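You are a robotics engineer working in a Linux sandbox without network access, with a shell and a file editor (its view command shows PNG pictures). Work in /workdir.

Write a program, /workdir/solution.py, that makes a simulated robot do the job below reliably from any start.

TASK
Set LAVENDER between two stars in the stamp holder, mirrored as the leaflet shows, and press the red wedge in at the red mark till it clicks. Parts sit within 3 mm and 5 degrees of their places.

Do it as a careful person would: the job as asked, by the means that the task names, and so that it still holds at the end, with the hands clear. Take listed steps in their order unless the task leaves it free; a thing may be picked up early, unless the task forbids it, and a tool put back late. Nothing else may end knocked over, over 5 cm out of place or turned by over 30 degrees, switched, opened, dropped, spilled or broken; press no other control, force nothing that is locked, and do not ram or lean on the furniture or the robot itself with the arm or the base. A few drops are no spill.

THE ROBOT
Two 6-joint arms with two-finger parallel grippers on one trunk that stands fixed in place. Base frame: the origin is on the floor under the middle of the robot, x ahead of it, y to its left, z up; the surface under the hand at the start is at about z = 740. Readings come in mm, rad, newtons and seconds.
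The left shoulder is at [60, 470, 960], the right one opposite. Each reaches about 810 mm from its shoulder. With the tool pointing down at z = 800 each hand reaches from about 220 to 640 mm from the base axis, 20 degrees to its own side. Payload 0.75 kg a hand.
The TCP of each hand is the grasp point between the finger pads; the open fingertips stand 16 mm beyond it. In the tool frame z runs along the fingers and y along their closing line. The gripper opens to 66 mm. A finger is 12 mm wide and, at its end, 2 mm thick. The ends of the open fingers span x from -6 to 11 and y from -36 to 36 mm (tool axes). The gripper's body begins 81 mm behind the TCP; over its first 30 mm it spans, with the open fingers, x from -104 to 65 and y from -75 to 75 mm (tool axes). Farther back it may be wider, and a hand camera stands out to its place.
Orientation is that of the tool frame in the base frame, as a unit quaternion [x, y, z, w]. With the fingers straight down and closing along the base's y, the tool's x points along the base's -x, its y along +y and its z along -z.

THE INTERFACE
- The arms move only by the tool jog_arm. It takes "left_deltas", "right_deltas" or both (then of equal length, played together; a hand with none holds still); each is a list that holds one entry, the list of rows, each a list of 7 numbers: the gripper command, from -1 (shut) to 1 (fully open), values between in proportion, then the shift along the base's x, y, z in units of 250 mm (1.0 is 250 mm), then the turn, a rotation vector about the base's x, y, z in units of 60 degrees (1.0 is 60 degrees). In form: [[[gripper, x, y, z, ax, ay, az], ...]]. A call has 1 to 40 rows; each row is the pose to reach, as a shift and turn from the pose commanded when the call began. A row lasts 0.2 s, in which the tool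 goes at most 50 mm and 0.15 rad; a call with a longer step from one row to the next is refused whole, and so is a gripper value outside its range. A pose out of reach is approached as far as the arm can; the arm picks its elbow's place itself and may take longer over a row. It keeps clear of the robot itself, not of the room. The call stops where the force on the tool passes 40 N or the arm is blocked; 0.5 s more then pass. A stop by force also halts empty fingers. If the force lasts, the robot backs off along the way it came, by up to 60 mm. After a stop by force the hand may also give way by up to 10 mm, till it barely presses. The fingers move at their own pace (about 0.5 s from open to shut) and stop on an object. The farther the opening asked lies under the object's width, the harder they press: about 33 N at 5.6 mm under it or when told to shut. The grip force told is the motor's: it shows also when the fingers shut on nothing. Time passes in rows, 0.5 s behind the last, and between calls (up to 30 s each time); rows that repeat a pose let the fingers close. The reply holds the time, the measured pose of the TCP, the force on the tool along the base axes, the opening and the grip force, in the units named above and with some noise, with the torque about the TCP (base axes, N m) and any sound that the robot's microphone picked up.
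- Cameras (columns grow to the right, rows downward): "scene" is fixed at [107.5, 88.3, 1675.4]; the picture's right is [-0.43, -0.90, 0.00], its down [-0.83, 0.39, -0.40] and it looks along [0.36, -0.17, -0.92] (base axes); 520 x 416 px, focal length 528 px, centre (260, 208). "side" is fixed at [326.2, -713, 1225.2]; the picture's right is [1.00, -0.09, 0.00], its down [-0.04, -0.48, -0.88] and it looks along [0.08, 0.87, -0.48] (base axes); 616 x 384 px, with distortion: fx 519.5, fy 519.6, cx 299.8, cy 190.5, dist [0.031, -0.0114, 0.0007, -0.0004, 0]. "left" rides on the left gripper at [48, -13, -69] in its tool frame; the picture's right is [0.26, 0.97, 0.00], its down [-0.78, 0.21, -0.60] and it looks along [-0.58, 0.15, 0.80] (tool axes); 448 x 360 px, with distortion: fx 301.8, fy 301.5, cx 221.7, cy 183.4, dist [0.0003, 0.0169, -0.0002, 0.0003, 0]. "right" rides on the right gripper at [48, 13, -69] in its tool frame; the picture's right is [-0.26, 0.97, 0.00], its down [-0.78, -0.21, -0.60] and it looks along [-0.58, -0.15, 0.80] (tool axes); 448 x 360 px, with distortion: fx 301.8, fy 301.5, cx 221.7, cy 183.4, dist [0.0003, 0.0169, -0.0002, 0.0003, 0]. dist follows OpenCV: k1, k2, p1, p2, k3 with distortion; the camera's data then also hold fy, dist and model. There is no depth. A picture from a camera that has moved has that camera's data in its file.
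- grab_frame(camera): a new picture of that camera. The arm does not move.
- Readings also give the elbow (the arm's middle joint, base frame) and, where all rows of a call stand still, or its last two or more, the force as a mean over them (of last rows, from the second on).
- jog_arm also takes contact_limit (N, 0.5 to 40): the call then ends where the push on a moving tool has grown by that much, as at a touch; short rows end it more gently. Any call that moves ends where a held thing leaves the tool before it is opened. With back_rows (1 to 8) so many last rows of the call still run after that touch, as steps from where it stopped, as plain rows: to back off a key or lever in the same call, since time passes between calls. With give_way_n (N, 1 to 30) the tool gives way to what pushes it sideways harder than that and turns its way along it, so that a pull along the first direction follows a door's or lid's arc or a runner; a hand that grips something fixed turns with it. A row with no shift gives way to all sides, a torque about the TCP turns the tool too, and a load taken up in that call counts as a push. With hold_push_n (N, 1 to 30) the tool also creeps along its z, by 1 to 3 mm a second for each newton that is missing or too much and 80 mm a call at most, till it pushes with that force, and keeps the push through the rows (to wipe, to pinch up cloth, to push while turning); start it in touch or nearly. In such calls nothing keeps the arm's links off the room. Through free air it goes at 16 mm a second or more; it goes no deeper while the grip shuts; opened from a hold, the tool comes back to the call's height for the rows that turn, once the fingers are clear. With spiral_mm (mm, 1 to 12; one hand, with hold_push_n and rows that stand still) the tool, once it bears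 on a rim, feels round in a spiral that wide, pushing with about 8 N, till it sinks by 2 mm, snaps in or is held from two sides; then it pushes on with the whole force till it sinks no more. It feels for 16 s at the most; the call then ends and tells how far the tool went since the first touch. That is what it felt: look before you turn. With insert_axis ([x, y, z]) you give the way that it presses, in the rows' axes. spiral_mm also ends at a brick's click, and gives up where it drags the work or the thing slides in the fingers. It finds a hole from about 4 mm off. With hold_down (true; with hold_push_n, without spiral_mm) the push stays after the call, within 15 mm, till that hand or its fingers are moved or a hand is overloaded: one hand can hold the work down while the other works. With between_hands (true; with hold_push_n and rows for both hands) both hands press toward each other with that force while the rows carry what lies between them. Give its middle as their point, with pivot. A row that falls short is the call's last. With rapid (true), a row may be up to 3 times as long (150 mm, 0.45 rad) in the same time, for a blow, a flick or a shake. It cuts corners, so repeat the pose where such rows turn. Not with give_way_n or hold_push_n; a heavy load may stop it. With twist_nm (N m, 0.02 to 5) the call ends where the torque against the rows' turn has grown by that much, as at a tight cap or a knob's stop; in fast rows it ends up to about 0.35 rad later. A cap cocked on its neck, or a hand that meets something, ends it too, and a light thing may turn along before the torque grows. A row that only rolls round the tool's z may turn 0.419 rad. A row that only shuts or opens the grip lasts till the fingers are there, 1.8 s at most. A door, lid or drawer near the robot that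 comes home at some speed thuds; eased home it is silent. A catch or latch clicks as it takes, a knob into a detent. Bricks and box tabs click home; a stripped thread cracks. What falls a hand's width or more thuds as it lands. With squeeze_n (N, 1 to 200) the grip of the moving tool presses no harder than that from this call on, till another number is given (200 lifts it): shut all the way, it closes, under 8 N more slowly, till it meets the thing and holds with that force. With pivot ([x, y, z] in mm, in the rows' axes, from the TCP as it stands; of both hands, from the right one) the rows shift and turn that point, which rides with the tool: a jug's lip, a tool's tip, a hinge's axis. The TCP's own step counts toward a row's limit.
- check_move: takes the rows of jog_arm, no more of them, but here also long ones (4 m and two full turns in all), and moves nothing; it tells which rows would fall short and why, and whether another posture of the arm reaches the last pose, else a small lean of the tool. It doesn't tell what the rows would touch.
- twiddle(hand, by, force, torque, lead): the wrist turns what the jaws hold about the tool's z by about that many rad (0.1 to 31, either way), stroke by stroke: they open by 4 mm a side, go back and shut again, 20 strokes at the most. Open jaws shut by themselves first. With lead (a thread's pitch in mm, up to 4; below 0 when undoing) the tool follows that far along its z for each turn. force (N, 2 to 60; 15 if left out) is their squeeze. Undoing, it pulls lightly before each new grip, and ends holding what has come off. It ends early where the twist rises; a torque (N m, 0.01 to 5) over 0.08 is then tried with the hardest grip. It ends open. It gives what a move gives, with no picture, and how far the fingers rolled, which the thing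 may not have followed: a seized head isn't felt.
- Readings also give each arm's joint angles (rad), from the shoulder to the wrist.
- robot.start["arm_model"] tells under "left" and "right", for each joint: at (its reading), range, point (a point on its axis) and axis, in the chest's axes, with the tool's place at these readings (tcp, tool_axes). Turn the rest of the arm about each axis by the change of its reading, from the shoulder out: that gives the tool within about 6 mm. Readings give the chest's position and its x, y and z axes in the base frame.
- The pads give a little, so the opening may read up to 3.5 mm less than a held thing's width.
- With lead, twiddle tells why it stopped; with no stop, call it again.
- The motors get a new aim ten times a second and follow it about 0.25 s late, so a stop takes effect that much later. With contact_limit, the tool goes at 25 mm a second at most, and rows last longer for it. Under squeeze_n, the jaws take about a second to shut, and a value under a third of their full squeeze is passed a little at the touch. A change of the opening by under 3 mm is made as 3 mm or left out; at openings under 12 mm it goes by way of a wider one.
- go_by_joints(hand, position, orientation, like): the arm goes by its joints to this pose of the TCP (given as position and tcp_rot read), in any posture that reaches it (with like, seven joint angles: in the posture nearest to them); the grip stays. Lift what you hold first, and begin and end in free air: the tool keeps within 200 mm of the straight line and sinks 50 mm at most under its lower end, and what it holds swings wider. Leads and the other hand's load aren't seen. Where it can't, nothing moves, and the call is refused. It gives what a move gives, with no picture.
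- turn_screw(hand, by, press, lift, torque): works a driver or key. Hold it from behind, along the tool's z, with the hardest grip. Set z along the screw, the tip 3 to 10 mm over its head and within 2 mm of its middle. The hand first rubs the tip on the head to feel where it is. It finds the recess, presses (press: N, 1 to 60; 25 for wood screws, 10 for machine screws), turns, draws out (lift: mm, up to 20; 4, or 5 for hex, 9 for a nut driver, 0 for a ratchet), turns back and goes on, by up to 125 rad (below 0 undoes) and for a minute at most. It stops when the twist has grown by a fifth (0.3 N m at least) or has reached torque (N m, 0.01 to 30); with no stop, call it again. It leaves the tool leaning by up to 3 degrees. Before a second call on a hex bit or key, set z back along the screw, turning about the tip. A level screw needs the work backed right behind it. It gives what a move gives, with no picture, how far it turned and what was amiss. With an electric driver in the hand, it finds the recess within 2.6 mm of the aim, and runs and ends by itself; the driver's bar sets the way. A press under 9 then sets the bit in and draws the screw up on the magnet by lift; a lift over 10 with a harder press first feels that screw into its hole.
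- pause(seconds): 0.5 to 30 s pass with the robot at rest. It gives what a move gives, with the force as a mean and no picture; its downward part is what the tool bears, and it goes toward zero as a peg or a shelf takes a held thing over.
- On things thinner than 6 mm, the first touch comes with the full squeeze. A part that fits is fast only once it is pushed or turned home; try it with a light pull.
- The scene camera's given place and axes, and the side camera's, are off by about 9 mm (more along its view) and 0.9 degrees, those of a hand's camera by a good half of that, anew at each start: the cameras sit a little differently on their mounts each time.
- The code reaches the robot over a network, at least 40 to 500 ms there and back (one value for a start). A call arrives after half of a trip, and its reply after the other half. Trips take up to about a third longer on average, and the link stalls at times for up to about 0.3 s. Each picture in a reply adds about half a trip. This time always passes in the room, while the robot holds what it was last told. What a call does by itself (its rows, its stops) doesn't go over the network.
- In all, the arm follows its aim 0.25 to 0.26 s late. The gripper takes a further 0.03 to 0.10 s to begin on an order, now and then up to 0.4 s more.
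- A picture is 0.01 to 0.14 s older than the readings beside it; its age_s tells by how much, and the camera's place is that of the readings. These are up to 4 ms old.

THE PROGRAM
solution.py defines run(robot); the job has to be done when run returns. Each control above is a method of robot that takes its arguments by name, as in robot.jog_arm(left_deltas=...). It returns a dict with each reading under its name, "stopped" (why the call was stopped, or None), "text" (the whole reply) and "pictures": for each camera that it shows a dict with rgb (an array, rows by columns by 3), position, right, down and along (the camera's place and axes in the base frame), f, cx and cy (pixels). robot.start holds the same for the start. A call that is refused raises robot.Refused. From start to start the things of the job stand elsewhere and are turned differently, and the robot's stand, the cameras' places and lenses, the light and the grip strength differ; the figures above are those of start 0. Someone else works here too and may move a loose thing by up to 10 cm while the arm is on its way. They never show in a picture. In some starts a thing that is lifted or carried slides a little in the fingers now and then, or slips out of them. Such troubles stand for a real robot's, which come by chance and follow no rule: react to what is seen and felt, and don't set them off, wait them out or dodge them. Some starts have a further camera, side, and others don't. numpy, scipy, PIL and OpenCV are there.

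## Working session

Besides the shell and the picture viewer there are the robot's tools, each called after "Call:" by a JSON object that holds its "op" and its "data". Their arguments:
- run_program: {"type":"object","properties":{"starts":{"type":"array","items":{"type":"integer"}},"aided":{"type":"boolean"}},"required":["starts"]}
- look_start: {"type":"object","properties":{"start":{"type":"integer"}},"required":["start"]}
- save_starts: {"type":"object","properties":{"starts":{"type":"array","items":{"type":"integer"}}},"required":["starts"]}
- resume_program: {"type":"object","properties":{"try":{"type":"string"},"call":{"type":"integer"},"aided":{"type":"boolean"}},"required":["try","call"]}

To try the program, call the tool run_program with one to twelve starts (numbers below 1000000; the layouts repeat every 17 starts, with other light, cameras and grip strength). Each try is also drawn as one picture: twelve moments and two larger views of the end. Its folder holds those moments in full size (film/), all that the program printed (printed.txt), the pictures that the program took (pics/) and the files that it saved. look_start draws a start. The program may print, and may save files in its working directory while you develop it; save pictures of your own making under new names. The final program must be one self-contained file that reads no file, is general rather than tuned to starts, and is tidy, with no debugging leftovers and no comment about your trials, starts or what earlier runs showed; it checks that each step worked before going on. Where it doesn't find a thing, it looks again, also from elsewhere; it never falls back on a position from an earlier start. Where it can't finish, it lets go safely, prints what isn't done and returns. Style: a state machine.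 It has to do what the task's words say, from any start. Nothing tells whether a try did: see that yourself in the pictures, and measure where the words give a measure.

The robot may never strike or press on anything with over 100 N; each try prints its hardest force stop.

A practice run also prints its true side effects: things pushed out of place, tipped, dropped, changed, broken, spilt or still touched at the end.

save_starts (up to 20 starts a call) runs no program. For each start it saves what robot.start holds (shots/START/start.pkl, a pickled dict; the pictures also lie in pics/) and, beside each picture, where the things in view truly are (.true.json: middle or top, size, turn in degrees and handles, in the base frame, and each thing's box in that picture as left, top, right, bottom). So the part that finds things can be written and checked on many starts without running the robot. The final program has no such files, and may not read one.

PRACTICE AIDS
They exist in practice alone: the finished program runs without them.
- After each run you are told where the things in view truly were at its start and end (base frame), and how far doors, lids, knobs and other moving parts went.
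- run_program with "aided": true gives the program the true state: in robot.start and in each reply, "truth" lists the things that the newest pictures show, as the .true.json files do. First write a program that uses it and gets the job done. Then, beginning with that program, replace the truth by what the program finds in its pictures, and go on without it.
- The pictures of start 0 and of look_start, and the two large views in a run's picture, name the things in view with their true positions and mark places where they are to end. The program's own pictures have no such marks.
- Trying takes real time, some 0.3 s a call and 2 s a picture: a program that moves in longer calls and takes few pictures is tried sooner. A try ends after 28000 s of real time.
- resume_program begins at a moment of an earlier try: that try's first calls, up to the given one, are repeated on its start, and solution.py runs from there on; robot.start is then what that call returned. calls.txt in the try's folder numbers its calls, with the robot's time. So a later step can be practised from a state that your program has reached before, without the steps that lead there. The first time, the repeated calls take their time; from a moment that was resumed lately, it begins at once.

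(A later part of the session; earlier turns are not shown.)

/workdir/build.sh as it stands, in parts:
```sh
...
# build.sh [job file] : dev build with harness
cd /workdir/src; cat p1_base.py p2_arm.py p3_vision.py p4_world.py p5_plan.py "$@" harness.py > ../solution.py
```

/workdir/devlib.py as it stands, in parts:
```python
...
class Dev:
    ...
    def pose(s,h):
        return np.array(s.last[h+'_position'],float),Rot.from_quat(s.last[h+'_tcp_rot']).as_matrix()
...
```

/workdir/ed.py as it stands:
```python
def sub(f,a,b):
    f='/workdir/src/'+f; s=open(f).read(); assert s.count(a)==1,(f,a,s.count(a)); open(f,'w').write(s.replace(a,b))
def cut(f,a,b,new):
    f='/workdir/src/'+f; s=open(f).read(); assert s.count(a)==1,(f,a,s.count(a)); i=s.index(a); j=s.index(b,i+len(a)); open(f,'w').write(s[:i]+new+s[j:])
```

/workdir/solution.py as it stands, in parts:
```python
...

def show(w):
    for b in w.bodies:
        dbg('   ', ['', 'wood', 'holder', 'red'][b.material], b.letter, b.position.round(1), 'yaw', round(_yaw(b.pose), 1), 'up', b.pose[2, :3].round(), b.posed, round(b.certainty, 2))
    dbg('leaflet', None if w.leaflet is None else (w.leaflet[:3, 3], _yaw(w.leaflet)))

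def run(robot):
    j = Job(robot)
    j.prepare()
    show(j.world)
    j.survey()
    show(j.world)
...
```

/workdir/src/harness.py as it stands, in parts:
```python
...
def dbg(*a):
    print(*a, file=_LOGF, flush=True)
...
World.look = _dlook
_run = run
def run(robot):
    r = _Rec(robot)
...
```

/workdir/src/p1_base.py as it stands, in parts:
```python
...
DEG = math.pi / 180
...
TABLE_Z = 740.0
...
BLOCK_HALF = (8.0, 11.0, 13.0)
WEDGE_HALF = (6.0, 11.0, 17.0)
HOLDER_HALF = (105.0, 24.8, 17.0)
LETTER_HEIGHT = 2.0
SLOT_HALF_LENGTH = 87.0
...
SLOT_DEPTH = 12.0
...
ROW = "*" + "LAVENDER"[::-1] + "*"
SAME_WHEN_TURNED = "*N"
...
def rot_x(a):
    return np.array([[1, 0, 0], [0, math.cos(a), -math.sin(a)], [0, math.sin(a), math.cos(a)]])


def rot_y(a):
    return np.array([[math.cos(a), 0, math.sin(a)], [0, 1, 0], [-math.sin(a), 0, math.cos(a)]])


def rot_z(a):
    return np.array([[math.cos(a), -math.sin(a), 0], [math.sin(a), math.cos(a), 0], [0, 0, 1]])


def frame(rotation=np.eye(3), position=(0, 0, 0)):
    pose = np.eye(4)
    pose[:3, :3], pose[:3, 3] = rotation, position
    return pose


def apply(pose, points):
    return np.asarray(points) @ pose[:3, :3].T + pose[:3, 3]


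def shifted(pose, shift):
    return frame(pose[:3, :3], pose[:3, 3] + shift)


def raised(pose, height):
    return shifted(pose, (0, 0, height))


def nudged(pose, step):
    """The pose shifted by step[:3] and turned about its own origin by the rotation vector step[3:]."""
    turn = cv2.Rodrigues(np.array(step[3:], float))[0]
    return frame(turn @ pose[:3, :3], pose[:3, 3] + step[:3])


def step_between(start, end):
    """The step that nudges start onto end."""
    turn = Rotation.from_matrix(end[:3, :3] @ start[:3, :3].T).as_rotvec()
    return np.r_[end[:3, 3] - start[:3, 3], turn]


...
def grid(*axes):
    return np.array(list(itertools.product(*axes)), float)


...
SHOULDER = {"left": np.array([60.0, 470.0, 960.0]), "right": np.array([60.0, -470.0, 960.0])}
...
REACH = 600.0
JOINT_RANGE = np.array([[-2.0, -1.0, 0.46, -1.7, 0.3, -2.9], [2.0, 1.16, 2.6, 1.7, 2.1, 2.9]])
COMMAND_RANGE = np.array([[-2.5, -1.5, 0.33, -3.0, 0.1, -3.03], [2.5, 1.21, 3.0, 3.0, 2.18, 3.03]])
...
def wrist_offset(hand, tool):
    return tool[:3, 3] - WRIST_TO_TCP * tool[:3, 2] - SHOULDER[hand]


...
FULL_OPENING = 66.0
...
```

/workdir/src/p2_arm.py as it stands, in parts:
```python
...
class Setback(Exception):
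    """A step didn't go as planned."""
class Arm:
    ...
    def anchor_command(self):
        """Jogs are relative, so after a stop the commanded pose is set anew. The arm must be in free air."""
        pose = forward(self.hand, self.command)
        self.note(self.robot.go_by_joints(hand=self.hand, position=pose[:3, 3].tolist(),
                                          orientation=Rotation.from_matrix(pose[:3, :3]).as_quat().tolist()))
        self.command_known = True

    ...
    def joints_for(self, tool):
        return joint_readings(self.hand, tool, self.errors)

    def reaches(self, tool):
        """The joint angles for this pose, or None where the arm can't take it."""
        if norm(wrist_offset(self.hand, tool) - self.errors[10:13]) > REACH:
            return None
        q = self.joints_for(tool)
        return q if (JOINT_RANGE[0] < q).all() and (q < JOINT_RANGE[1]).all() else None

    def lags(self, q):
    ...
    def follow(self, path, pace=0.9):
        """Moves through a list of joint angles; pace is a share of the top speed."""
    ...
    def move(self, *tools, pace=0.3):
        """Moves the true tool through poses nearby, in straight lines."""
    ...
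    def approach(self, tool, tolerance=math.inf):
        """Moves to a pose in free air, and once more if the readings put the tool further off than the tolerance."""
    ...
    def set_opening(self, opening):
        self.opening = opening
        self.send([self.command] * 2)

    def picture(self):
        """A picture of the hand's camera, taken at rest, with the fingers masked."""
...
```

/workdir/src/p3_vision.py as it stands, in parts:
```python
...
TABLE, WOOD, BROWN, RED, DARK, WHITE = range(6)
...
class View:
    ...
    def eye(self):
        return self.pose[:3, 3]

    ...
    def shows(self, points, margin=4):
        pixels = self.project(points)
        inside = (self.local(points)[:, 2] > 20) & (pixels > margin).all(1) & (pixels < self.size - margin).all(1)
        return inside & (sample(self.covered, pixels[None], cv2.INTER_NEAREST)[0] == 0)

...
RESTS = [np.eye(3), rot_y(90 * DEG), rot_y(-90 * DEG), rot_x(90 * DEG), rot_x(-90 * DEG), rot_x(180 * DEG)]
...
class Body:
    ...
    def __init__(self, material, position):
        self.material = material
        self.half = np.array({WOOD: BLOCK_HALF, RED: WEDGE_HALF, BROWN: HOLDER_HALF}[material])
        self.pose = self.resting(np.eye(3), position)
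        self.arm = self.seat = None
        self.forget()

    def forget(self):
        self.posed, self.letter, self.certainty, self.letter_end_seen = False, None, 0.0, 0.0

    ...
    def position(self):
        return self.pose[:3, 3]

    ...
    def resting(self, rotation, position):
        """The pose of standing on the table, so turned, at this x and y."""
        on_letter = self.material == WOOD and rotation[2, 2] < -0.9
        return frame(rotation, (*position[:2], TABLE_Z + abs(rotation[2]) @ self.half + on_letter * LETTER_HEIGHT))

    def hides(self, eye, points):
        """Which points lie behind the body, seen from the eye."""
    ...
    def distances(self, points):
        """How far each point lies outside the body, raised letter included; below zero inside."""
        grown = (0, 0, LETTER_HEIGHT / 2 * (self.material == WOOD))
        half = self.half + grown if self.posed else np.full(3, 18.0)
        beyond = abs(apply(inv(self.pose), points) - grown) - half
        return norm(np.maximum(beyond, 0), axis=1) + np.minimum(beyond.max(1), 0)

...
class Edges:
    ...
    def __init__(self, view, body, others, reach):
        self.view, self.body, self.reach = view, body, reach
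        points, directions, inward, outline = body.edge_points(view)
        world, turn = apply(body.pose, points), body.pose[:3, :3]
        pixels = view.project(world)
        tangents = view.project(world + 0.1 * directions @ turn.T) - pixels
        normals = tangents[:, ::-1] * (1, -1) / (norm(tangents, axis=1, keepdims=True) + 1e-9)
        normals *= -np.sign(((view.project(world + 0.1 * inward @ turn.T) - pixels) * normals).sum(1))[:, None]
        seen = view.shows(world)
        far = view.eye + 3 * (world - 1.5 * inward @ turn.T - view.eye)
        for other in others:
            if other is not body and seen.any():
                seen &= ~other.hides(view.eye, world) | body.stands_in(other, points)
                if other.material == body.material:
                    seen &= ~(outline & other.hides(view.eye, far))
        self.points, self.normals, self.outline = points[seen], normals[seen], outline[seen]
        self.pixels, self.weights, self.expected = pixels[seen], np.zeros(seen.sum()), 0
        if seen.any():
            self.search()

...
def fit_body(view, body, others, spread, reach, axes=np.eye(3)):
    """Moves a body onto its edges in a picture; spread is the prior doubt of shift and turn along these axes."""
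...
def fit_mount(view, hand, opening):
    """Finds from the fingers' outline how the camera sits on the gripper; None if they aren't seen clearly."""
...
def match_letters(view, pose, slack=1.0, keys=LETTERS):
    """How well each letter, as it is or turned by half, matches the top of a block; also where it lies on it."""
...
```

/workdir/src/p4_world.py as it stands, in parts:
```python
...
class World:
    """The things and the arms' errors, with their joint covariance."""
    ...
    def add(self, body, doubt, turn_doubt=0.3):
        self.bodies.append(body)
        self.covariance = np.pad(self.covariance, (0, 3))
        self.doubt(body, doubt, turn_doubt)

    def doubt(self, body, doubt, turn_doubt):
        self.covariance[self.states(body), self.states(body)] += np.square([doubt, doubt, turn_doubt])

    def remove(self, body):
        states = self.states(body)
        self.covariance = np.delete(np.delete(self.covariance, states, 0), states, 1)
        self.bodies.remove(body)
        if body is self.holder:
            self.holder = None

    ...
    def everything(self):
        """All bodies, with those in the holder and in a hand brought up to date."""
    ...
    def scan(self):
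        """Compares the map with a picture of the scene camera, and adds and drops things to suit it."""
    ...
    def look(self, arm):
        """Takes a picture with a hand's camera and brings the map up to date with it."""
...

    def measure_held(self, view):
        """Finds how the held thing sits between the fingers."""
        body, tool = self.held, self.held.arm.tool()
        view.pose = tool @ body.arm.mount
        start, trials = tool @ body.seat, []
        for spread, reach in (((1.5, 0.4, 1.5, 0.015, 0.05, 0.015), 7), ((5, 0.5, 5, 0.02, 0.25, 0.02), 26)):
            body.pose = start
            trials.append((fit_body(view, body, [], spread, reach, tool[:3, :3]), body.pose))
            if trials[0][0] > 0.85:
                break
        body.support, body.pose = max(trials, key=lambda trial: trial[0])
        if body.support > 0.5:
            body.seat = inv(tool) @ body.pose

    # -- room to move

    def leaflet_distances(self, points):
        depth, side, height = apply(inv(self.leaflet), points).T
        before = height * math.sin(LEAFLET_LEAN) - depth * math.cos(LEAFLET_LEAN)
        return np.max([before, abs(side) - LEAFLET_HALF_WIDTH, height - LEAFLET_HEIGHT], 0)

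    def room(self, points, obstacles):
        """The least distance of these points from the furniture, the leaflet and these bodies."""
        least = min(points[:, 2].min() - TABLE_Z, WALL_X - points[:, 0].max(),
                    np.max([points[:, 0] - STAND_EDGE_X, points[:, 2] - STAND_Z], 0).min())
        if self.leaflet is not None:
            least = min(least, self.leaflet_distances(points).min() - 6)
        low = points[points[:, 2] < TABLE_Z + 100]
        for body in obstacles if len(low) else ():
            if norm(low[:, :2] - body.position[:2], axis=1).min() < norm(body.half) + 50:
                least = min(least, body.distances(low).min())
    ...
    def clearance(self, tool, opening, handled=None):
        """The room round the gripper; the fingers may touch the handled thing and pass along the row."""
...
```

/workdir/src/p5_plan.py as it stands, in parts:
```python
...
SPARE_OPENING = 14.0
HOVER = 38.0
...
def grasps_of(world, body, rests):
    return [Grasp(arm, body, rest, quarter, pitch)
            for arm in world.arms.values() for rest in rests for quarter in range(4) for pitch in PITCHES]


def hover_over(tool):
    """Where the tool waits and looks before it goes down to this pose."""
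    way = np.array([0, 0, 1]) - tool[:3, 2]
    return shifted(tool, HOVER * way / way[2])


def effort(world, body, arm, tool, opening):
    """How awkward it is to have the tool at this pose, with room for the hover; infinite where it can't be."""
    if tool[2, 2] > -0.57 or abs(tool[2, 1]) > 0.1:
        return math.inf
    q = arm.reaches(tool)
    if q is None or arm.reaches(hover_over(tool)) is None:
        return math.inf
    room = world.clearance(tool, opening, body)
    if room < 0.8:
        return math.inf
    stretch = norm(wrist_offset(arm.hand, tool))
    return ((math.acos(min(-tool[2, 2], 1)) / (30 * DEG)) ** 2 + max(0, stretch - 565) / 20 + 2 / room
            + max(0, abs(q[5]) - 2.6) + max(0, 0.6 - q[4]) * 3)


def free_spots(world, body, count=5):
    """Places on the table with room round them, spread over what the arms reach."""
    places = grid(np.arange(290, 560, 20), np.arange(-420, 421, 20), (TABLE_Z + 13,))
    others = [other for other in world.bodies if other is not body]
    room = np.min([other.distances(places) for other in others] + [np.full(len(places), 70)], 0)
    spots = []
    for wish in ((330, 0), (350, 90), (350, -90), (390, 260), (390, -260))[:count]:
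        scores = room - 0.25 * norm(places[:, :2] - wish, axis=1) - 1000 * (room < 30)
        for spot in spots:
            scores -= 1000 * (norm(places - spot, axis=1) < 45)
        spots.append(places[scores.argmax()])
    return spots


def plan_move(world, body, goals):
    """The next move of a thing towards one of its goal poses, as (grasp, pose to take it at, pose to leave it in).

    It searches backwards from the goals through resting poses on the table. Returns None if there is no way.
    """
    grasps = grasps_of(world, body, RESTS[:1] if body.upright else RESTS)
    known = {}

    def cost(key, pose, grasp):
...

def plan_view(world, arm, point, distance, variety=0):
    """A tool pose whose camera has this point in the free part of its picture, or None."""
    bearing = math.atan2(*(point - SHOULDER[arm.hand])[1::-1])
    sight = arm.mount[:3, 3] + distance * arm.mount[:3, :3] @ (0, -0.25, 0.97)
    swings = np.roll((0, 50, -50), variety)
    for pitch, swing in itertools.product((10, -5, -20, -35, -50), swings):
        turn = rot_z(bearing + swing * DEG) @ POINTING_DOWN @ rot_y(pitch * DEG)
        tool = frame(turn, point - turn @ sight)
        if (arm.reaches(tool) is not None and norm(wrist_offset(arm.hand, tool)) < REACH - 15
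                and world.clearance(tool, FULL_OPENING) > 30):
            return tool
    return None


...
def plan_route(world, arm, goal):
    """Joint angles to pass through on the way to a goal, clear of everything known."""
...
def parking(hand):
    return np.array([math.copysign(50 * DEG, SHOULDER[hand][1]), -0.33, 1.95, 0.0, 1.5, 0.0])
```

```bash
cd /workdir; python3 - <<'E'
import sys; sys.path.insert(0,'/workdir')
from ed import *
sub('p3_vision.py',' | body.stands_in(other, points)','')
sub('p1_base.py','''JOINT_RANGE = np.array([[-2.0, -1.0, 0.46, -1.7, 0.3, -2.9], [2.0, 1.16, 2.6, 1.7, 2.1, 2.9]])''',
'''JOINT_RANGE = np.array([[-2.0, -1.0, 0.42, -1.7, 0.3, -2.95], [2.0, 1.19, 2.6, 1.7, 2.13, 2.95]])''')
sub('p2_arm.py','''    def reaches(self, tool):
        """The joint angles for this pose, or None where the arm can't take it."""
        if norm(wrist_offset(self.hand, tool) - self.errors[10:13]) > REACH:
            return None
        q = self.joints_for(tool)
        return q if (JOINT_RANGE[0] < q).all() and (q < JOINT_RANGE[1]).all() else None
''','''    def reaches(self, tool, spare=0.0):
        """The joint angles for this pose, or None where the arm can't take it with so many mm to spare."""
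        if norm(wrist_offset(self.hand, tool) - self.errors[10:13]) > REACH:
            return None
        q, margin = self.joints_for(tool), spare * np.array([0.01, 0.006, 0.018, 0.01, 0.006, 0.02])
        return q if (JOINT_RANGE[0] + margin < q).all() and (q < JOINT_RANGE[1] - margin).all() else None
''')
sub('p3_vision.py','''        self.arm = self.seat = None
        self.forget()
''','''        self.arm = self.seat = None
        self.visits = 0
        self.forget()
''')
cut('p4_world.py','    def measure_held(self, view):','    # -- room to move','''    def measure_held(self, view):
        """Finds how the held thing sits between the fingers."""
        body, tool = self.held, self.held.arm.tool()
        others = self.everything()
        start, trials = body.pose, []
        for favour, spread, reach in ((0.12, (1.5, 0.4, 1.5, 0.015, 0.04, 0.015), 7),
                                      (0.0, (5, 0.5, 5, 0.02, 0.25, 0.02), 26)):
            body.pose = start
            support = fit_body(view, body, others, spread, reach, tool[:3, :3])
            trials.append((support + favour, support, body.pose))
            if trials[0][1] > 0.85:
                break
        _, body.support, body.pose = max(trials, key=lambda trial: trial[0])
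        if body.support > 0.5:
            body.seat = inv(tool) @ body.pose

    def measure_in_row(self, view, body):
        """Finds by its letter how far along the slot a block sits. Tells whether it is there; None if it is hidden."""
        others = self.everything()
        top = apply(body.pose, grid((-5, 0, 5), (-8, 0, 8), (BLOCK_HALF[2] + LETTER_HEIGHT,)))
        if not view.shows(top).all() or any(other.hides(view.eye, top).any() for other in others if other is not body):
            return None
        score, (x, y) = match_letters(view, body.pose, 7, [(body.letter, False)])[body.letter, False]
        dbg('   row', body.letter, round(score, 2), 'at', round(body.seat[0, 3] + x, 1), y)
        if score < 0.6 or abs(y) > 2.5:
            return False
        body.seat = shifted(body.seat, (x, 0, 0))
        return True

''')
cut('p5_plan.py','def effort(','def free_spots','''def effort(world, body, arm, tool, opening, spare=5.0):
    """How awkward it is to have the tool at this pose, with room for the hover; infinite where it can't be."""
    if tool[2, 2] > -0.52 - 0.01 * spare or abs(tool[2, 1]) > 0.1:
        return math.inf
    q = arm.reaches(tool, spare)
    if q is None or arm.reaches(hover_over(tool), spare) is None:
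        return math.inf
    room = world.clearance(tool, opening, body) + 0.5 * (5 - spare)
    if room < 0.8:
        return math.inf
    stretch = norm(wrist_offset(arm.hand, tool))
    return ((math.acos(min(-tool[2, 2], 1)) / (30 * DEG)) ** 2 + max(0, stretch - 560) / 20 + 2 / room
            + max(0, abs(q[5]) - 2.6) + max(0, 0.6 - q[4]) * 3)


''')
cut('p5_plan.py','def plan_move(','def plan_view','''def table_poses(world, body, rests):
    return [body.resting(rot_z(yaw * DEG) @ rest, spot)
            for spot in free_spots(world, body) for rest in rests for yaw in range(0, 360, 30)]


class Move:
    """Take a thing with this grasp, as if it stood at one pose, and leave it in another."""

    def __init__(self, cost, body, grasp, source, target):
        self.cost, self.body, self.grasp, self.target = cost, body, grasp, target
        self.taken_at = inv(body.pose) @ source @ grasp.tool


def plan_move(world, body, goals, in_slot):
    """The next move of a thing towards one of its goal poses, or None.

    It searches backwards from the goals through resting poses on the table.
    """
    grasps = grasps_of(world, body, RESTS[:1] if body.upright else RESTS)

    @functools.cache
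    def cost(key, grasp):
        return effort(world, body, grasp.arm, poses[key] @ grasp.tool, grasp.width + SPARE_OPENING)

    def cheapest(grasp, keys):
        return min(((cost(key, grasp) + rest, key) for key, rest in keys.items()), default=(math.inf, None))

    slacks = (0, 10, -10, 20, -20)
    stages = table_poses(world, body, RESTS[:1] if body.upright else RESTS[:5])
    poses = [nudged(body.pose, (0, 0, 0, 0, 0, slack * DEG)) for slack in slacks] + stages + goals
    here = {key: abs(slack) / 5 for key, slack in enumerate(slacks)}
    ends = dict.fromkeys(range(len(poses) - len(goals), len(poses)), 0.0)
    usable = [grasp for grasp in grasps if not in_slot or (abs(grasp.tool[1, 1]) > 0.9 and abs(grasp.tool[2, 2]) > 0.77)]
    for _ in range(5):
        moves = [Move(taking + leaving, body, grasp, poses[source], poses[target])
                 for grasp in usable for taking, source in [cheapest(grasp, here)] if taking < math.inf
                 for leaving, target in [cheapest(grasp, ends)] if leaving < math.inf]
        if moves:
            return min(moves, key=lambda move: move.cost)
        onward = {grasp: rest for grasp in usable for rest, _ in [cheapest(grasp, ends)] if rest < math.inf}
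        ends = {key: rest for key in range(len(slacks), len(slacks) + len(stages))
                for rest in [min((cost(key, grasp) + rest + 5 for grasp, rest in onward.items()), default=math.inf)]
                if rest < math.inf}
        usable = grasps
    return None


''')
E
cat > src/p6_job.py <<'E'
# ---------------------------------------------------------------- the job

State = enum.Enum("State", "PREPARE SURVEY CHOOSE SEARCH PICK CARRY SET_DOWN INSERT PRESS CHECK RECOVER GIVE_UP DONE")

MOST_SETBACKS = 25
ENTRY_GAP = 7.0
# The way into the slot, for the lower edge of the tilted thing: across the slot, depth, tilt.
# That edge dips in well clear of its wall and slides up to it, which lines the other edge up.
OVER_SLOT = (7.6, -4.0, 9 * DEG)
INTO_SLOT = [(7.6, 4.5, 9 * DEG), (14.0, 6.0, 9 * DEG), (13.0, 9.0, 5 * DEG), (11.0, 11.8, 0.0)]


def place_along_slot(index):
    """Where the middle of the row's next thing belongs when there are so many before it."""
    return -SLOT_HALF_LENGTH + 2 * BLOCK_HALF[0] * index + (BLOCK_HALF if index < len(ROW) else WEDGE_HALF)[0]


def seat_in_slot(body, x):
    return frame(position=(x, 0, HOLDER_HALF[2] - SLOT_DEPTH + body.half[2]))


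def like_turns(body):
    """The turns that leave a thing looking the same."""
    turns = [np.eye(3), rot_z(math.pi), rot_x(math.pi), rot_y(math.pi)]
    return [frame(turn) for turn in turns[:4 if body.material == RED else 2 if body.letter in SAME_WHEN_TURNED else 1]]


class Job:
    def __init__(self, robot):
        self.robot, self.world = robot, World(robot)
        self.arms = self.world.arms
        self.active = self.move = None
        self.setbacks = self.searches = 0
        self.trouble = ""

    def run(self):
        state = State.PREPARE
        while state is not State.DONE:
            dbg('STATE', state.name, len(self.robot.log))
            try:
                state = getattr(self, state.name.lower())()
            except (Setback, self.robot.Refused) as setback:
                dbg('SETBACK', setback)
                self.setbacks, self.trouble = self.setbacks + 1, str(setback)
                state = (State.DONE if state is State.GIVE_UP else
                         State.RECOVER if self.setbacks < MOST_SETBACKS else State.GIVE_UP)

    # -- moves that the states share

    def park(self, arm):
        arm.follow(plan_route(self.world, arm, parking(arm.hand)))
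        if not arm.command_known:
            arm.anchor_command()
        if self.active is arm:
            self.active = None

    def travel(self, arm, tool):
        if self.active not in (None, arm):
            self.park(self.active)
        self.active = arm
        arm.follow(plan_route(self.world, arm, arm.joints_for(tool)))

    def view_from(self, arm, point, distance, variety=0):
        tool = plan_view(self.world, arm, point, distance, variety)
        if tool is None:
            return None
        arm.opening = FULL_OPENING if arm.mount_known else 40.0
        self.travel(arm, tool)
        if not arm.mount_known:
            mount = fit_mount(arm.picture(), arm.hand, arm.width)
            if mount is not None:
                arm.mount, arm.mount_known = mount, True
            arm.set_opening(FULL_OPENING)
        return self.world.look(arm)

    def nearer_arms(self, point):
        return sorted(self.arms.values(), key=lambda arm: norm(point - SHOULDER[arm.hand]))

    def visit(self, body):
        """Looks at a thing closely, each time from another side."""
        body.visits += 1
        return any(self.view_from(arm, body.position, distance, body.visits)
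                   for distance in (185, 260) for arm in self.nearer_arms(body.position))

    def visit_unknown(self, visits):
        """Visits every thing whose pose or letter is in doubt and that has had fewer visits. Tells if there was one."""
        for count in itertools.count():
            unknown = [body for body in self.world.loose() if body.visits < visits and
                       (not body.posed or (body.material == WOOD and body.certainty < 0.1))]
            if not unknown or count > 30:
                return count > 0
            hand = (self.active or self.arms["left"]).tool()[:3, 3]
            self.visit(min(unknown, key=lambda body: norm(body.position - hand)
                           + 1000 * (self.nearer_arms(body.position)[0] is not self.active)))

    def overview(self):
        if self.active:
            self.park(self.active)
        self.world.scan()

    def is_wanted(self, body):
        index = len(self.world.row)
        return body.material == RED if index == len(ROW) else body.letter == ROW[index]

    def slot_goals(self, body):
        seat = seat_in_slot(body, place_along_slot(len(self.world.row)) + 3)
        return [self.world.holder.pose @ seat @ turn for turn in like_turns(body)]

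    def look_at_held(self):
        body = self.world.held
        self.world.look(body.arm)
        if body.arm.width < 8:
            raise Setback("a thing slipped out of the fingers")

    def let_go(self, arm):
        self.world.held = None
        arm.set_opening(arm.width + SPARE_OPENING)
        arm.move(raised(arm.tool(), 15), raised(arm.tool(), HOVER))

    # -- the states

    def prepare(self):
        for arm in self.arms.values():
            arm.opening = 40.0
            arm.follow([parking(arm.hand)])
            arm.anchor_command()
        self.world.scan()
        return State.SURVEY

    def survey(self):
        world = self.world
        for arm in self.arms.values():
            near = sorted(world.loose(), key=lambda body: norm(body.position - SHOULDER[arm.hand]))[:7]
            if near:
                middle = np.mean([body.position for body in near], 0)
                self.view_from(arm, middle, 300)
                self.view_from(arm, middle, 220, 1)
            if world.holder:
                self.view_from(arm, world.holder.position, 230, 2)
        self.visit_unknown(1)
        show(world)
        return State.CHOOSE

    def choose(self):
        world = self.world
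        if world.holder is None:
            return State.SEARCH
        if len(world.row) > len(ROW):
            return State.PRESS
        moves = [plan_move(world, body, self.slot_goals(body), True)
                 for body in world.loose() if body.posed and self.is_wanted(body)]
        self.move = min(filter(None, moves), key=lambda move: move.cost, default=None)
        if self.move: dbg('MOVE', self.move.body.letter, self.move.body.position.round(), self.move.grasp.arm.hand, self.move.grasp.pitch, 'cost', round(self.move.cost, 1), 'to', self.move.target[:3, 3].round())
        return State.PICK if self.move else State.SEARCH

    def search(self):
        self.searches += 1
        if self.searches > 4:
            self.trouble = "the next part isn't to be found or can't be reached"
            return State.GIVE_UP
        self.overview()
        self.visit_unknown(self.searches + 1)
        show(self.world)
        return State.CHOOSE

    def pick(self):
        world, body, grasp = self.world, self.move.body, self.move.grasp
        arm, planned, letter = grasp.arm, body.pose, body.letter

        def look_again():
            world.look(arm)
            step = step_between(planned, body.pose)
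            if body not in world.bodies or not body.posed:
                raise Setback("a thing isn't where it was")
            return norm(step[:3]) < 12 and norm(step[3:]) < 12 * DEG and body.letter == letter

        arm.opening = grasp.width + SPARE_OPENING
        self.travel(arm, hover_over(body.pose @ self.move.taken_at))
        if not look_again() or effort(world, body, arm, body.pose @ self.move.taken_at, arm.opening, 0) == math.inf:
            return State.CHOOSE
        arm.approach(raised(body.pose @ self.move.taken_at, 12), 4)
        if not look_again():
            return State.CHOOSE
        arm.approach(body.pose @ self.move.taken_at, 2.5)
        dbg('   pick miss', step_between(arm.tool(), body.pose @ self.move.taken_at)[:3])
        arm.set_opening(0.0)
        if not grasp.width - 4 < arm.width < grasp.width + 1.5:
            raise Setback("the fingers didn't get hold")
        body.arm, body.seat = arm, frame(grasp.tool[:3, :3].T, (inv(arm.tool()) @ body.pose)[:3, 3] * (1, 0, 1))
        world.remove(body)
        world.held = body
        s0 = body.seat
        arm.move(raised(arm.tool(), 14), hover_over(arm.tool()))
        self.look_at_held()
        dbg('   seat change', step_between(s0, body.seat) * [1, 1, 1, 57, 57, 57], arm.width)
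        return State.CARRY

    def carry(self):
        """Decides where the held thing goes, from how it really sits in the fingers."""
        world, body = self.world, self.world.held

        def cost(pose):
            return effort(world, body, body.arm, pose @ inv(body.seat), body.arm.width + SPARE_OPENING, 0)

        if self.move.target[2, 3] > TABLE_Z + 25 and world.holder:
            costs = [cost(goal) for goal in self.slot_goals(body)]
            if min(costs) < math.inf:
                body.seat = body.seat @ inv(like_turns(body)[np.argmin(costs)])
                return State.INSERT
        elif cost(self.move.target) < math.inf:
            return State.SET_DOWN
        poses = table_poses(world, body, RESTS)
        costs = [cost(pose) + 5 * (1 - pose[2, 2]) for pose in poses]
        if min(costs) == math.inf:
            self.trouble = "there is no place for the thing in the hand"
            return State.GIVE_UP
        self.move.target = poses[np.argmin(costs)]
        return State.SET_DOWN

    def set_down(self):
        world, body, target = self.world, self.world.held, self.move.target
        arm = body.arm
        self.travel(arm, hover_over(target @ inv(body.seat)))
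        self.look_at_held()
        others = world.everything()[:-1]
        if (effort(world, body, arm, target @ inv(body.seat), arm.width + SPARE_OPENING, 0) == math.inf
                or any(other.distances(target[None, :3, 3])[0] < 22 for other in others)):
            raise Setback("the place on the table isn't free")
        arm.approach(raised(target, 10) @ inv(body.seat))
        arm.move(raised(target, -1.5) @ inv(body.seat), pace=0.1)
        world.everything()
        dbg('   set down miss', step_between(target, body.pose) * [1, 1, 1, 57, 57, 57])
        step = step_between(target, body.pose)
        body.pose = nudged(target, step * (1, 1, 0, 0, 0, 1))
        world.add(body, 2.5, 3 * DEG)
        self.let_go(arm)
        world.look(arm)
        return State.CHOOSE

    def insert(self):
        world, body = self.world, self.world.held
        arm, index = body.arm, len(world.row)
        place = place_along_slot(index)
        loose = max(0, world.row[-1].seat[0, 3] - place_along_slot(index - 1)) if index else 0
        entry = place + loose + ENTRY_GAP
        if body.material == WOOD:
            entry = min(entry, (place + loose + SLOT_HALF_LENGTH - BLOCK_HALF[0]) / 2)
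        side = np.sign(apply(inv(world.holder.pose), SHOULDER[arm.hand])[1])

        def tool(x, across, depth, tilt):
            edge = frame(rot_x(-side * tilt), (x, side * across, HOLDER_HALF[2] - depth))
            return world.holder.pose @ edge @ frame(position=(0, -side, 1) * body.half) @ inv(body.seat)

        def look_again():
            self.look_at_held()
            dbg('   ', rel(world, body))
            if not world.holder or arm.reaches(tool(place + 3, *INTO_SLOT[-1])) is None:
                raise Setback("the holder isn't where it was")

        self.travel(arm, raised(tool(entry, *OVER_SLOT), 24))
        look_again()
        arm.approach(tool(entry, *OVER_SLOT))
        look_again()
        if norm(step_between(arm.tool(), tool(entry, *OVER_SLOT))[:2]) > 1.5:
            arm.approach(tool(entry, *OVER_SLOT))
            dbg('   again', rel(world, body))
        if body.material == RED:
            entry = place - 2.5
            arm.move(tool(entry, *OVER_SLOT), pace=0.08)
            dbg('   at star', rel(world, body))
        arm.move(*(tool(entry, *stage) for stage in INTO_SLOT), pace=0.08)
        dbg('   in', rel(world, body))
        h0 = world.holder.pose
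        world.doubt(world.holder, 2.0, DEG)
        if (arm.tool() - tool(entry, *INTO_SLOT[-1]))[2, 3] > 4:
            arm.move(raised(arm.tool(), 30))
            raise Setback("a thing didn't go into the slot")
        if body.material == WOOD:
            arm.move(tool(place - 2, *INTO_SLOT[-1]), pace=0.08)
            dbg('   slid', rel(world, body))
        body.seat = seat_in_slot(body, place)
        world.row.append(body)
        self.let_go(arm)
        view = world.look(arm)
        dbg('   holder moved', step_between(h0, world.holder.pose) * [1, 1, 1, 57, 57, 57])
        for block in world.row[-3:]:
            if block.material == WOOD:
                world.measure_in_row(view, block)
        self.searches = 0
        return State.CHOOSE

    def press(self):
        return State.CHECK

    def check(self):
        self.overview()
        return State.DONE

    def recover(self):
        world = self.world
        if world.held and world.held.arm.width < 8:
            world.held = None
        for arm in self.arms.values():
            if arm is self.active or not arm.command_known:
                if not world.held:
                    arm.set_opening(max(arm.width, min(arm.width + SPARE_OPENING, 40.0)))
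                arm.move(raised(arm.tool(), 25))
                self.park(arm)
        world.scan()
        return State.CARRY if world.held else State.CHOOSE

    def give_up(self):
        print("Not done:", self.trouble)
        return State.DONE


def run(robot):
    Job(robot).run()
E
python3 - <<'E'
s=open('/workdir/src/harness.py').read()
s=s.replace("_run = run\n",'''def show(w):
    dbg('MAP', ' '.join(f"{b.letter or ['', '?', 'H', 'W'][b.material]}({b.position[0]:.0f},{b.position[1]:.0f}{'' if b.upright else ',lying' if b.posed else ',unposed'}{',%.2f' % b.certainty if b.material == WOOD else ''})" for b in w.bodies))
def rel(w, body):
    w.everything()
    L = inv(w.holder.pose) @ body.pose
    s = step_between(np.eye(4), L)
    bottom = apply(L, (0, 0, -body.half[2])) - (0, 0, 17)
    return f"bottom {bottom.round(1)} turn {(s[3:] / DEG).round(1)} F {body.arm.reply[body.arm.hand + '_wrist_force']}"
_run = run
''')
open('/workdir/src/harness.py','w').write(s)
E
./build.sh p6_job.py; python3 -c "
import solution"; rm -f dev.txt
```

```text
(no output)
```

Call:
{"op": "run_program", "data": {"starts": [5,0]}}

```text
start 5: the program ran to its end; ended at 1249 s after 670 calls; force stops 0; side effects: none; picture: runs/013_start5/film.png
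truly, at the start (base frame, mm): stamp holder middle [530.0, 130.0, 757.0], turned -90.0 degrees; star block middle [443.0, 138.0, 754.0], turned -88.0 degrees; letter r block middle [654.0, -145.0, 754.0], turned -167.0 degrees; letter e block middle [529.0, -27.0, 754.0], turned 27.0 degrees; letter d block middle [527.0, 281.0, 754.0], turned -139.0 degrees; letter n block middle [496.0, -129.0, 754.0], turned -146.0 degrees; letter e block middle [440.0, -145.0, 754.0], turned 99.0 degrees; letter v block middle [608.0, 256.0, 754.0], turned 84.0 degrees; letter a block middle [517.0, 357.0, 754.0], turned -48.0 degrees; letter l block middle [538.0, -81.0, 754.0], turned 13.0 degrees; star block middle [456.0, 83.0, 754.0], turned -11.0 degrees; locking wedge middle [453.0, 12.0, 746.0], turned -15.0 degrees; letter p block middle [445.0, 200.0, 754.0], turned -81.0 degrees; letter t block middle [450.0, -95.0, 754.0], turned 2.0 degrees; letter m block middle [450.0, 295.0, 754.0], turned -173.0 degrees
truly, at the end (base frame, mm): stamp holder middle [522.0, 131.0, 757.0], turned -92.0 degrees; star block middle [525.0, 209.0, 776.0], turned 88.0 degrees; letter r block middle [524.0, 193.0, 776.0], turned -92.0 degrees; letter e block middle [522.0, 129.0, 776.0], turned -92.0 degrees; letter d block middle [523.0, 161.0, 776.0], turned -92.0 degrees; letter n block middle [522.0, 145.0, 776.0], turned 88.0 degrees; letter e block middle [524.0, 177.0, 776.0], turned -92.0 degrees; letter v block middle [522.0, 113.0, 776.0], turned -92.0 degrees; letter a block middle [521.0, 97.0, 776.0], turned -92.0 degrees; letter l block middle [520.0, 81.0, 776.0], turned -92.0 degrees; star block middle [520.0, 65.0, 776.0], turned -92.0 degrees; locking wedge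 middle [453.0, 12.0, 746.0], turned -15.0 degrees; letter t block middle [450.0, -95.0, 754.0], turned 2.0 degrees; letter p block middle [445.0, 200.0, 754.0], turned -81.0 degrees; letter m block middle [450.0, 295.0, 754.0], turned -173.0 degrees; stamp leaflet middle [776.0, 143.0, 873.0], turned -83.0 degrees
Not done: the next part isn't to be found or can't be reached

start 0: the program ran to its end; ended at 1096 s after 547 calls; force stops 0; side effects: none; picture: runs/013_start0/film.png
truly, at the start (base frame, mm): stamp holder middle [530.0, 2.0, 757.0], turned -80.0 degrees; star block middle [438.0, -52.0, 754.0], turned 51.0 degrees; letter r block middle [620.0, -69.0, 754.0], turned 168.0 degrees; letter e block middle [473.0, -149.0, 754.0], turned 131.0 degrees; letter d block middle [305.0, 257.0, 754.0], turned 131.0 degrees; letter n block middle [359.0, -213.0, 754.0], turned 34.0 degrees; letter e block middle [407.0, 17.0, 754.0], turned 56.0 degrees; letter v block middle [349.0, 52.0, 754.0], turned -79.0 degrees; letter a block middle [522.0, 242.0, 754.0], turned 146.0 degrees; letter l block middle [355.0, -149.0, 754.0], turned 16.0 degrees; star block middle [433.0, 274.0, 754.0], turned 109.0 degrees; locking wedge middle [340.0, -51.0, 746.0], turned 31.0 degrees; letter t block middle [450.0, -195.0, 754.0], turned 2.0 degrees; letter p block middle [445.0, 100.0, 754.0], turned -81.0 degrees; letter m block middle [450.0, 195.0, 754.0], turned -173.0 degrees
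truly, at the end (base frame, mm): stamp holder middle [528.0, 3.0, 757.0], turned -79.0 degrees; star block middle [438.0, -52.0, 754.0], turned 51.0 degrees; letter r block middle [517.0, 64.0, 776.0], turned -79.0 degrees; letter e block middle [473.0, -149.0, 754.0], turned 131.0 degrees; letter d block middle [523.0, 32.0, 776.0], turned -81.0 degrees; letter n block middle [290.0, 7.0, 754.0], turned 0.0 degrees; letter e block middle [520.0, 48.0, 776.0], turned -80.0 degrees; letter v block middle [349.0, 52.0, 754.0], turned -79.0 degrees; letter a block middle [522.0, 242.0, 754.0], turned 146.0 degrees; letter l block middle [355.0, -149.0, 754.0], turned 16.0 degrees; star block middle [514.0, 80.0, 776.0], turned -79.0 degrees; locking wedge middle [340.0, -51.0, 746.0], turned 31.0 degrees; letter p block middle [445.0, 100.0, 754.0], turned -81.0 degrees; letter m block middle [450.0, 195.0, 754.0], turned -173.0 degrees; letter t block middle [450.0, -195.0, 754.0], turned 2.0 degrees
Not done: the left arm was stopped: out of reach
```

```bash
cd /workdir; grep -v "  look" runs/013_start5/dev.txt | cut -c1-170 | awk 'NR<75 || NR>215'
```

```text
STATE PREPARE 1
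STATE SURVEY 6
MAP H(540,120) E(447,-156,0.29) T(457,-106,0.56) N(503,-141,0.15) W(462,2,lying) *(465,74,0.25) L(546,-92,0.26) *(452,128,0.39) E(537,-37,0.20) P(455,191,0.24) M(461,286,
STATE CHOOSE 45
MOVE * [452. 128. 753.] left 0 cost 0.5 to [540. 196. 775.]
STATE PICK 45
   pick miss [-0.82  0.98 -1.02]
   seat change [-0.38 -0.14  0.56  0.14 -1.05 -0.12] 20.9
STATE CARRY 57
STATE INSERT 57
    bottom [-74.7   4.2  27.6] turn [9.5 0.6 0.8] F [-0.5, 0.3, 2.3]
    bottom [-72.3   3.5   6.7] turn [8.7 0.  0.3] F [0.2, 0.1, 1.1]
   in bottom [-70.8  -1.8 -11.8] turn [-0.3  0.1 -0.3] F [-9.8, 3.9, 2.9]
   slid bottom [-79.2  -0.7 -11.9] turn [ 0.1 -0.  -0.6] F [5.8, -4.7, -3.4]
   holder moved [-0.51  0.31  0.    0.    0.    0.1 ]
   row * 0.98 at -78.8 0.25
STATE CHOOSE 71
MOVE R [ 661. -156.  753.] right 30 cost 8.5 to [350.  80. 753.]
STATE PICK 71
   pick miss [-0.64 -0.39 -1.29]
   seat change [ 0.49  0.03  0.96 -0.08 -0.38  0.2 ] 20.8
STATE CARRY 85
STATE SET_DOWN 85
   set down miss [ 0.75  0.7   1.46  0.36 -0.2  -0.55]
STATE CHOOSE 96
MOVE R [350.  80. 753.] left 0 cost 0.5 to [540. 181. 775.]
STATE PICK 96
   pick miss [0.14 0.04 0.6 ]
   seat change [-0.52 -0.02  0.29 -0.44 -0.94 -0.15] 20.8
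STATE CARRY 110
STATE INSERT 110
    bottom [-55.8   5.9  30.5] turn [ 8.8 -0.1  0.8] F [0.2, 0.0, 2.2]
    bottom [-56.8   4.2   6.3] turn [8.7 0.3 0.3] F [-0.5, 0.2, 2.0]
   in bottom [-54.9  -0.5 -11.5] turn [ 0.2 -0.2 -0.1] F [-7.8, 4.0, 1.4]
   slid bottom [-63.2  -0.3 -11.7] turn [ 0.4 -0.3 -0.3] F [7.9, -6.2, -2.5]
   holder moved [-0.   -0.09  0.    0.    0.    0.15]
   row * 0.98 at -78.8 0.25
   row R 0.96 at -62.5 0.5
STATE CHOOSE 123
MOVE E [ 447. -156.  753.] right 0 cost 6.1 to [330.   0. 753.]
STATE PICK 123
   pick miss [-1.03  0.07 -0.37]
   seat change [-0.19  0.01  0.48  0.17 -0.98  0.11] 20.8
STATE CARRY 136
STATE SET_DOWN 136
   set down miss [-0.61  0.79 -0.22  0.4  -0.02  0.09]
STATE CHOOSE 145
MOVE E [328.   2. 753.] left 12 cost 0.9 to [540. 164. 775.]
STATE PICK 145
   pick miss [-0.27 -0.19  0.68]
   seat change [-0.1   0.07  0.19 -0.31 -0.   -0.05] 20.8
STATE CARRY 159
STATE INSERT 159
    bottom [-39.8   3.2  30.1] turn [ 9.4 -0.2  0.6] F [-0.6, -0.6, 2.1]
    bottom [-41.7   0.2   4.7] turn [8.6 0.6 0.1] F [-1.9, 0.8, 0.6]
   again bottom [-39.7   2.1   5.2] turn [ 9.  -0.1 -0.1] F [-3.0, 0.9, 1.6]
   in bottom [-39.5  -0.9 -11.4] turn [-0.1  0.1 -0.2] F [-4.9, 2.7, 1.0]
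   slid bottom [-47.7  -0.5 -12.9] turn [-0.2  0.  -0.1] F [8.1, -5.4, -2.2]
   holder moved [-0.87  0.14  0.    0.    0.    0.29]
   row * 0.97 at -79.0 0.5
   row R 0.96 at -62.8 0.5
   row E 0.97 at -47.2 0.25
STATE CHOOSE 175
MOVE D [538. 271. 753.] left 12 cost 0.9 to [539. 148. 775.]
STATE PICK 175
   pick miss [ 0.57 -0.21  0.32]
   seat change [-0.16 -0.22  0.82 -0.01 -0.26 -0.41] 20.8
STATE CARRY 186
STATE INSERT 186
    bottom [-21.3   4.8  29.8] turn [ 9.1 -0.1 -0.2] F [1.3, 0.4, 1.5]
    bottom [-23.8   4.3   6.6] turn [ 8.9 -0.  -0.4] F [0.7, -0.2, 2.0]
   in bottom [-24.5  -0.1 -11.2] turn [ 0.1  0.1 -0. ] F [-7.1, 3.2, 1.8]
   slid bottom [-31.6  -0.3 -10.6] turn [ 0.4 -0.2  0.1] F [8.4, -5.3, -1.9]
   holder moved [-0.26  0.07  0.    0.    0.   -0.02]
STATE RECOVER 506
STATE CHOOSE 512
MOVE L [330.  -0. 753.] left 22 cost 2.3 to [533.  71. 775.]
STATE PICK 512
   !! call 520 None ["left hand out of reach, approached as far as the arm can: row 1 (row 1: the arm would meet the robot's body; short by 5.0 mm and 0.017 rad)"]
SETBACK the left arm was stopped: out of reach
STATE RECOVER 521
STATE CHOOSE 527
MOVE L [330.  -0. 753.] left 22 cost 2.3 to [533.  71. 775.]
STATE PICK 527
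   !! call 535 None ["left hand out of reach, approached as far as the arm can: row 4 (row 4: the arm would meet the robot's body; short by 5.0 mm and 0.0 rad)"]
SETBACK the left arm was stopped: out of reach
STATE RECOVER 536
STATE CHOOSE 542
MOVE L [330.  -0. 753.] left 22 cost 2.3 to [533.  71. 775.]
STATE PICK 542
   !! call 550 None ["left hand out of reach, approached as far as the arm can: row 2 (row 2: the arm would meet the robot's body; short by 7.0 mm and 0.017 rad)"]
SETBACK the left arm was stopped: out of reach
STATE RECOVER 551
STATE CHOOSE 557
MOVE L [330.  -0. 753.] left 22 cost 2.3 to [533.  71. 775.]
STATE PICK 557
   !! call 566 None ["left hand out of reach, approached as far as the arm can: row 1 (row 1: the arm would meet the robot's body; short by 4.0 mm and 0.017 rad)"]
SETBACK the left arm was stopped: out of reach
STATE RECOVER 567
STATE CHOOSE 573
MOVE L [330.  -0. 753.] left 22 cost 2.3 to [533.  71. 775.]
STATE PICK 573
   pick miss [-4.99 -1.06 -2.64]
   seat change [-0.08 -0.11 -0.05  0.08  0.27  0.15] 20.8
STATE CARRY 587
STATE INSERT 587
    bottom [54.8 -0.4 26.1] turn [9.  0.  0.4] F [0.3, -0.1, 1.9]
    bottom [56.6  3.2  3.4] turn [9.  0.3 0.4] F [-6.4, 4.3, 1.1]
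   in bottom [ 55.8  -2.6 -13.2] turn [-0.5  0.3  0.4] F [-8.8, 5.4, 1.8]
   slid bottom [49.  -2.3 -9.5] turn [-0.  -0.2  0.1] F [9.8, -6.9, -2.6]
   holder moved [-1.14 -0.48  0.    0.    0.   -1.  ]
   row V 0.98 at 17.8 0.25
   row A 0.98 at 33.8 0.0
   row L 0.98 at 50.0 0.0
STATE CHOOSE 601
MOVE * [465.  74. 753.] left 22 cost 2.8 to [532.  54. 775.]
STATE PICK 601
   pick miss [ 0.04  0.34 -1.37]
   seat change [-0.4   0.04  0.71 -0.1   0.36 -0.05] 20.8
STATE CARRY 614
STATE INSERT 614
    bottom [74.4  3.1 29.2] turn [ 9.5 -0.5  0.2] F [-0.7, -0.1, 2.0]
    bottom [73.4  3.3  6.2] turn [ 9.4 -0.3  0.4] F [-0.2, 0.3, 1.2]
   in bottom [ 73.4  -2.5 -12.8] turn [-0.4  0.2  0.1] F [-9.6, 6.5, 2.2]
   slid bottom [67.  -2.3 -9.5] turn [-0.1 -0.3  0. ] F [8.4, -7.0, -2.2]
   holder moved [-1.77 -0.11  0.    0.    0.   -0.99]
   row A 0.97 at 33.8 0.0
   row L 0.98 at 49.8 0.0
   row * 0.98 at 66.2 0.25
STATE CHOOSE 629
MOVE None [462.   3. 746.] left -52 cost 13.2 to [330.   0. 757.]
STATE PICK 629
SETBACK a thing isn't where it was
STATE RECOVER 637
STATE CHOOSE 642
STATE SEARCH 642
MAP H(532,121) T(458,-106,0.68) W(461,2,unposed) P(455,191,0.18) M(461,286,0.19)
STATE CHOOSE 650
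STATE SEARCH 650
MAP H(532,121) T(458,-106,0.68) W(461,2,unposed) P(455,191,0.18) M(461,286,0.19)
STATE CHOOSE 657
STATE SEARCH 657
MAP H(532,121) T(458,-106,0.68) W(461,2,unposed) P(455,191,0.18) M(461,286,0.19)
STATE CHOOSE 664
STATE SEARCH 664
MAP H(532,121) T(458,-106,0.68) W(460,2,unposed) P(455,191,0.18) M(461,286,0.19)
STATE CHOOSE 671
STATE SEARCH 671
STATE GIVE_UP 671
```

```bash
cd /workdir; cat runs/013_start0/dev.txt | cut -c1-220 | grep -n "" | sed -n '125,200p'
```

```text
125:   pick miss [-0.6  -0.87 -1.1 ]
126:  look 206 right corr [ 0.  -0.1  0.1] [ 0.   0.  -0.1] sup H1.0 L1.0 T1.0 E0.9 n 10 held 0.76
127:   seat change [ 1.42  0.05  0.06  0.33 -0.06 -0.05] 20.8
128:STATE CARRY 207
129:STATE SET_DOWN 207
130:  look 209 right corr [-0.9  0.6 -0.6] [0.1 0.2 0. ] sup H1.0 *0.9 n 10 held 0.79
131:   set down miss [ 1.03 -0.22 -0.06  0.02 -0.06 -0.12]
132:  look 215 right corr [ 0.3  0.1 -0.3] [-0.1 -0.   0. ] sup H1.0 W0.4 *0.9 N1.0 n 11 
133:STATE CHOOSE 216
134:MOVE N [291.   0. 753.] left 22 cost 3.5 to [527.   5. 775.]
135:STATE PICK 216
136:  look 221 left corr [ 0.1 -0.4 -0.8] [ 0.1 -0.2 -0.3] sup W0.7 N0.9 n 11 
137:  look 224 left corr [0.1 0.1 0.6] [ 0.  0. -0.] sup W0.6 N0.9 n 11 
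138:   !! call 225 None ["left hand out of reach, approached as far as the arm can: row 1 (row 1: the arm would meet the robot's body; short by 4.0 mm and 0.017 rad)"]
139:SETBACK the left arm was stopped: out of reach
140:STATE RECOVER 226
141:STATE CHOOSE 232
142:MOVE N [290.   0. 753.] left 22 cost 3.5 to [527.   5. 775.]
143:STATE PICK 232
144:  look 235 left corr [-0.2  0.1 -0.3] [0. 0. 0.] sup W0.7 N1.0 n 11 
145:  look 238 left corr [-0.  -0.  -0.3] [-0.2 -0.   0. ] sup W0.5 N0.9 n 11 
146:   !! call 239 None ["left hand out of reach, approached as far as the arm can: row 2 (row 2: the arm would meet the robot's body; short by 7.0 mm and 0.0 rad)"]
147:SETBACK the left arm was stopped: out of reach
148:STATE RECOVER 240
149:STATE CHOOSE 246
150:MOVE N [290.   0. 753.] left 22 cost 3.5 to [527.   5. 775.]
151:STATE PICK 246
152:  look 249 left corr [ 0.  -0.  -0.2] [-0.1  0.   0. ] sup W0.8 N1.0 n 11 
153:  look 252 left corr [ 0.1 -0.2  0.3] [-0.   0.   0.1] sup W0.7 N0.9 n 11 
154:   !! call 253 None ["left hand out of reach, approached as far as the arm can: row 2 (row 2: the arm would meet the robot's body; short by 4.0 mm and 0.0 rad)"]
155:SETBACK the left arm was stopped: out of reach
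156:STATE RECOVER 254
157:STATE CHOOSE 260
158:MOVE N [290.   0. 753.] left 22 cost 3.5 to [527.   5. 775.]
159:STATE PICK 260
160:  look 263 left corr [0.  0.4 0. ] [ 0. -0.  0.] sup W0.8 N1.0 n 11 
161:  look 266 left corr [-0.1 -0.1 -0.1] [ 0. -0. -0.] sup W0.6 N0.8 n 11 
162:   !! call 267 None ["left hand out of reach, approached as far as the arm can: row 2 (row 2: the arm would meet the robot's body; short by 7.0 mm and 0.0 rad)"]
163:SETBACK the left arm was stopped: out of reach
164:STATE RECOVER 268
165:STATE CHOOSE 274
166:MOVE N [290.   0. 753.] left 22 cost 3.5 to [527.   5. 775.]
167:STATE PICK 274
168:  look 277 left corr [-0.2 -0.  -0.1] [-0. -0.  0.] sup W0.7 N1.0 n 11 
169:  look 280 left corr [-0.1 -0.  -0.1] [-0.1 -0.   0. ] sup W0.6 N0.9 n 11 
170:   !! call 281 None ["left hand out of reach, approached as far as the arm can: row 1 (row 1: the arm would meet the robot's body; short by 4.0 mm and 0.0 rad)"]
171:SETBACK the left arm was stopped: out of reach
172:STATE RECOVER 282
173:STATE CHOOSE 288
174:MOVE N [290.   0. 753.] left 22 cost 3.5 to [527.   5. 775.]
175:STATE PICK 288
176:  look 291 left corr [ 0.2 -0.  -0.1] [-0. -0.  0.] sup W0.7 N0.9 n 11 
177:  look 294 left corr [-0.1 -0.   0.1] [ 0.  0. -0.] sup W0.6 N0.9 n 11 
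178:   !! call 295 None ["left hand out of reach, approached as far as the arm can: row 2 (row 2: the arm would meet the robot's body; short by 4.0 mm and 0.0 rad)"]
179:SETBACK the left arm was stopped: out of reach
180:STATE RECOVER 296
181:STATE CHOOSE 302
182:MOVE N [290.   0. 753.] left 22 cost 3.5 to [527.   5. 775.]
183:STATE PICK 302
184:  look 305 left corr [-0.1  0.3 -0. ] [-0.  0.  0.] sup W0.7 N0.9 n 11 
185:  look 308 left corr [ 0.2 -0.2  0.1] [-0.  0. -0.] sup W0.5 N0.9 n 11 
186:   !! call 309 None ["left hand out of reach, approached as far as the arm can: row 1 (row 1: the arm would meet the robot's body; short by 5.0 mm and 0.0 rad)"]
187:SETBACK the left arm was stopped: out of reach
188:STATE RECOVER 310
189:STATE CHOOSE 316
190:MOVE N [290.   0. 753.] left 22 cost 3.5 to [527.   5. 775.]
191:STATE PICK 316
192:  look 319 left corr [-0.1  0.  -0. ] [-0.  0. -0.] sup W0.7 N0.9 n 11 
193:  look 322 left corr [-0.  0.  0.] [0. 0. 0.] sup W0.7 N0.9 n 11 
194:   !! call 323 None ["left hand out of reach, approached as far as the arm can: row 1 (row 1: the arm would meet the robot's body; short by 4.0 mm and 0.0 rad)"]
195:SETBACK the left arm was stopped: out of reach
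196:STATE RECOVER 324
197:STATE CHOOSE 330
198:MOVE N [290.   0. 753.] left 22 cost 3.5 to [527.   5. 775.]
199:STATE PICK 330
200:  look 333 left corr [0.1 0.1 0.1] [-0.1 -0.  -0. ] sup W0.8 N1.0 n 11 
```

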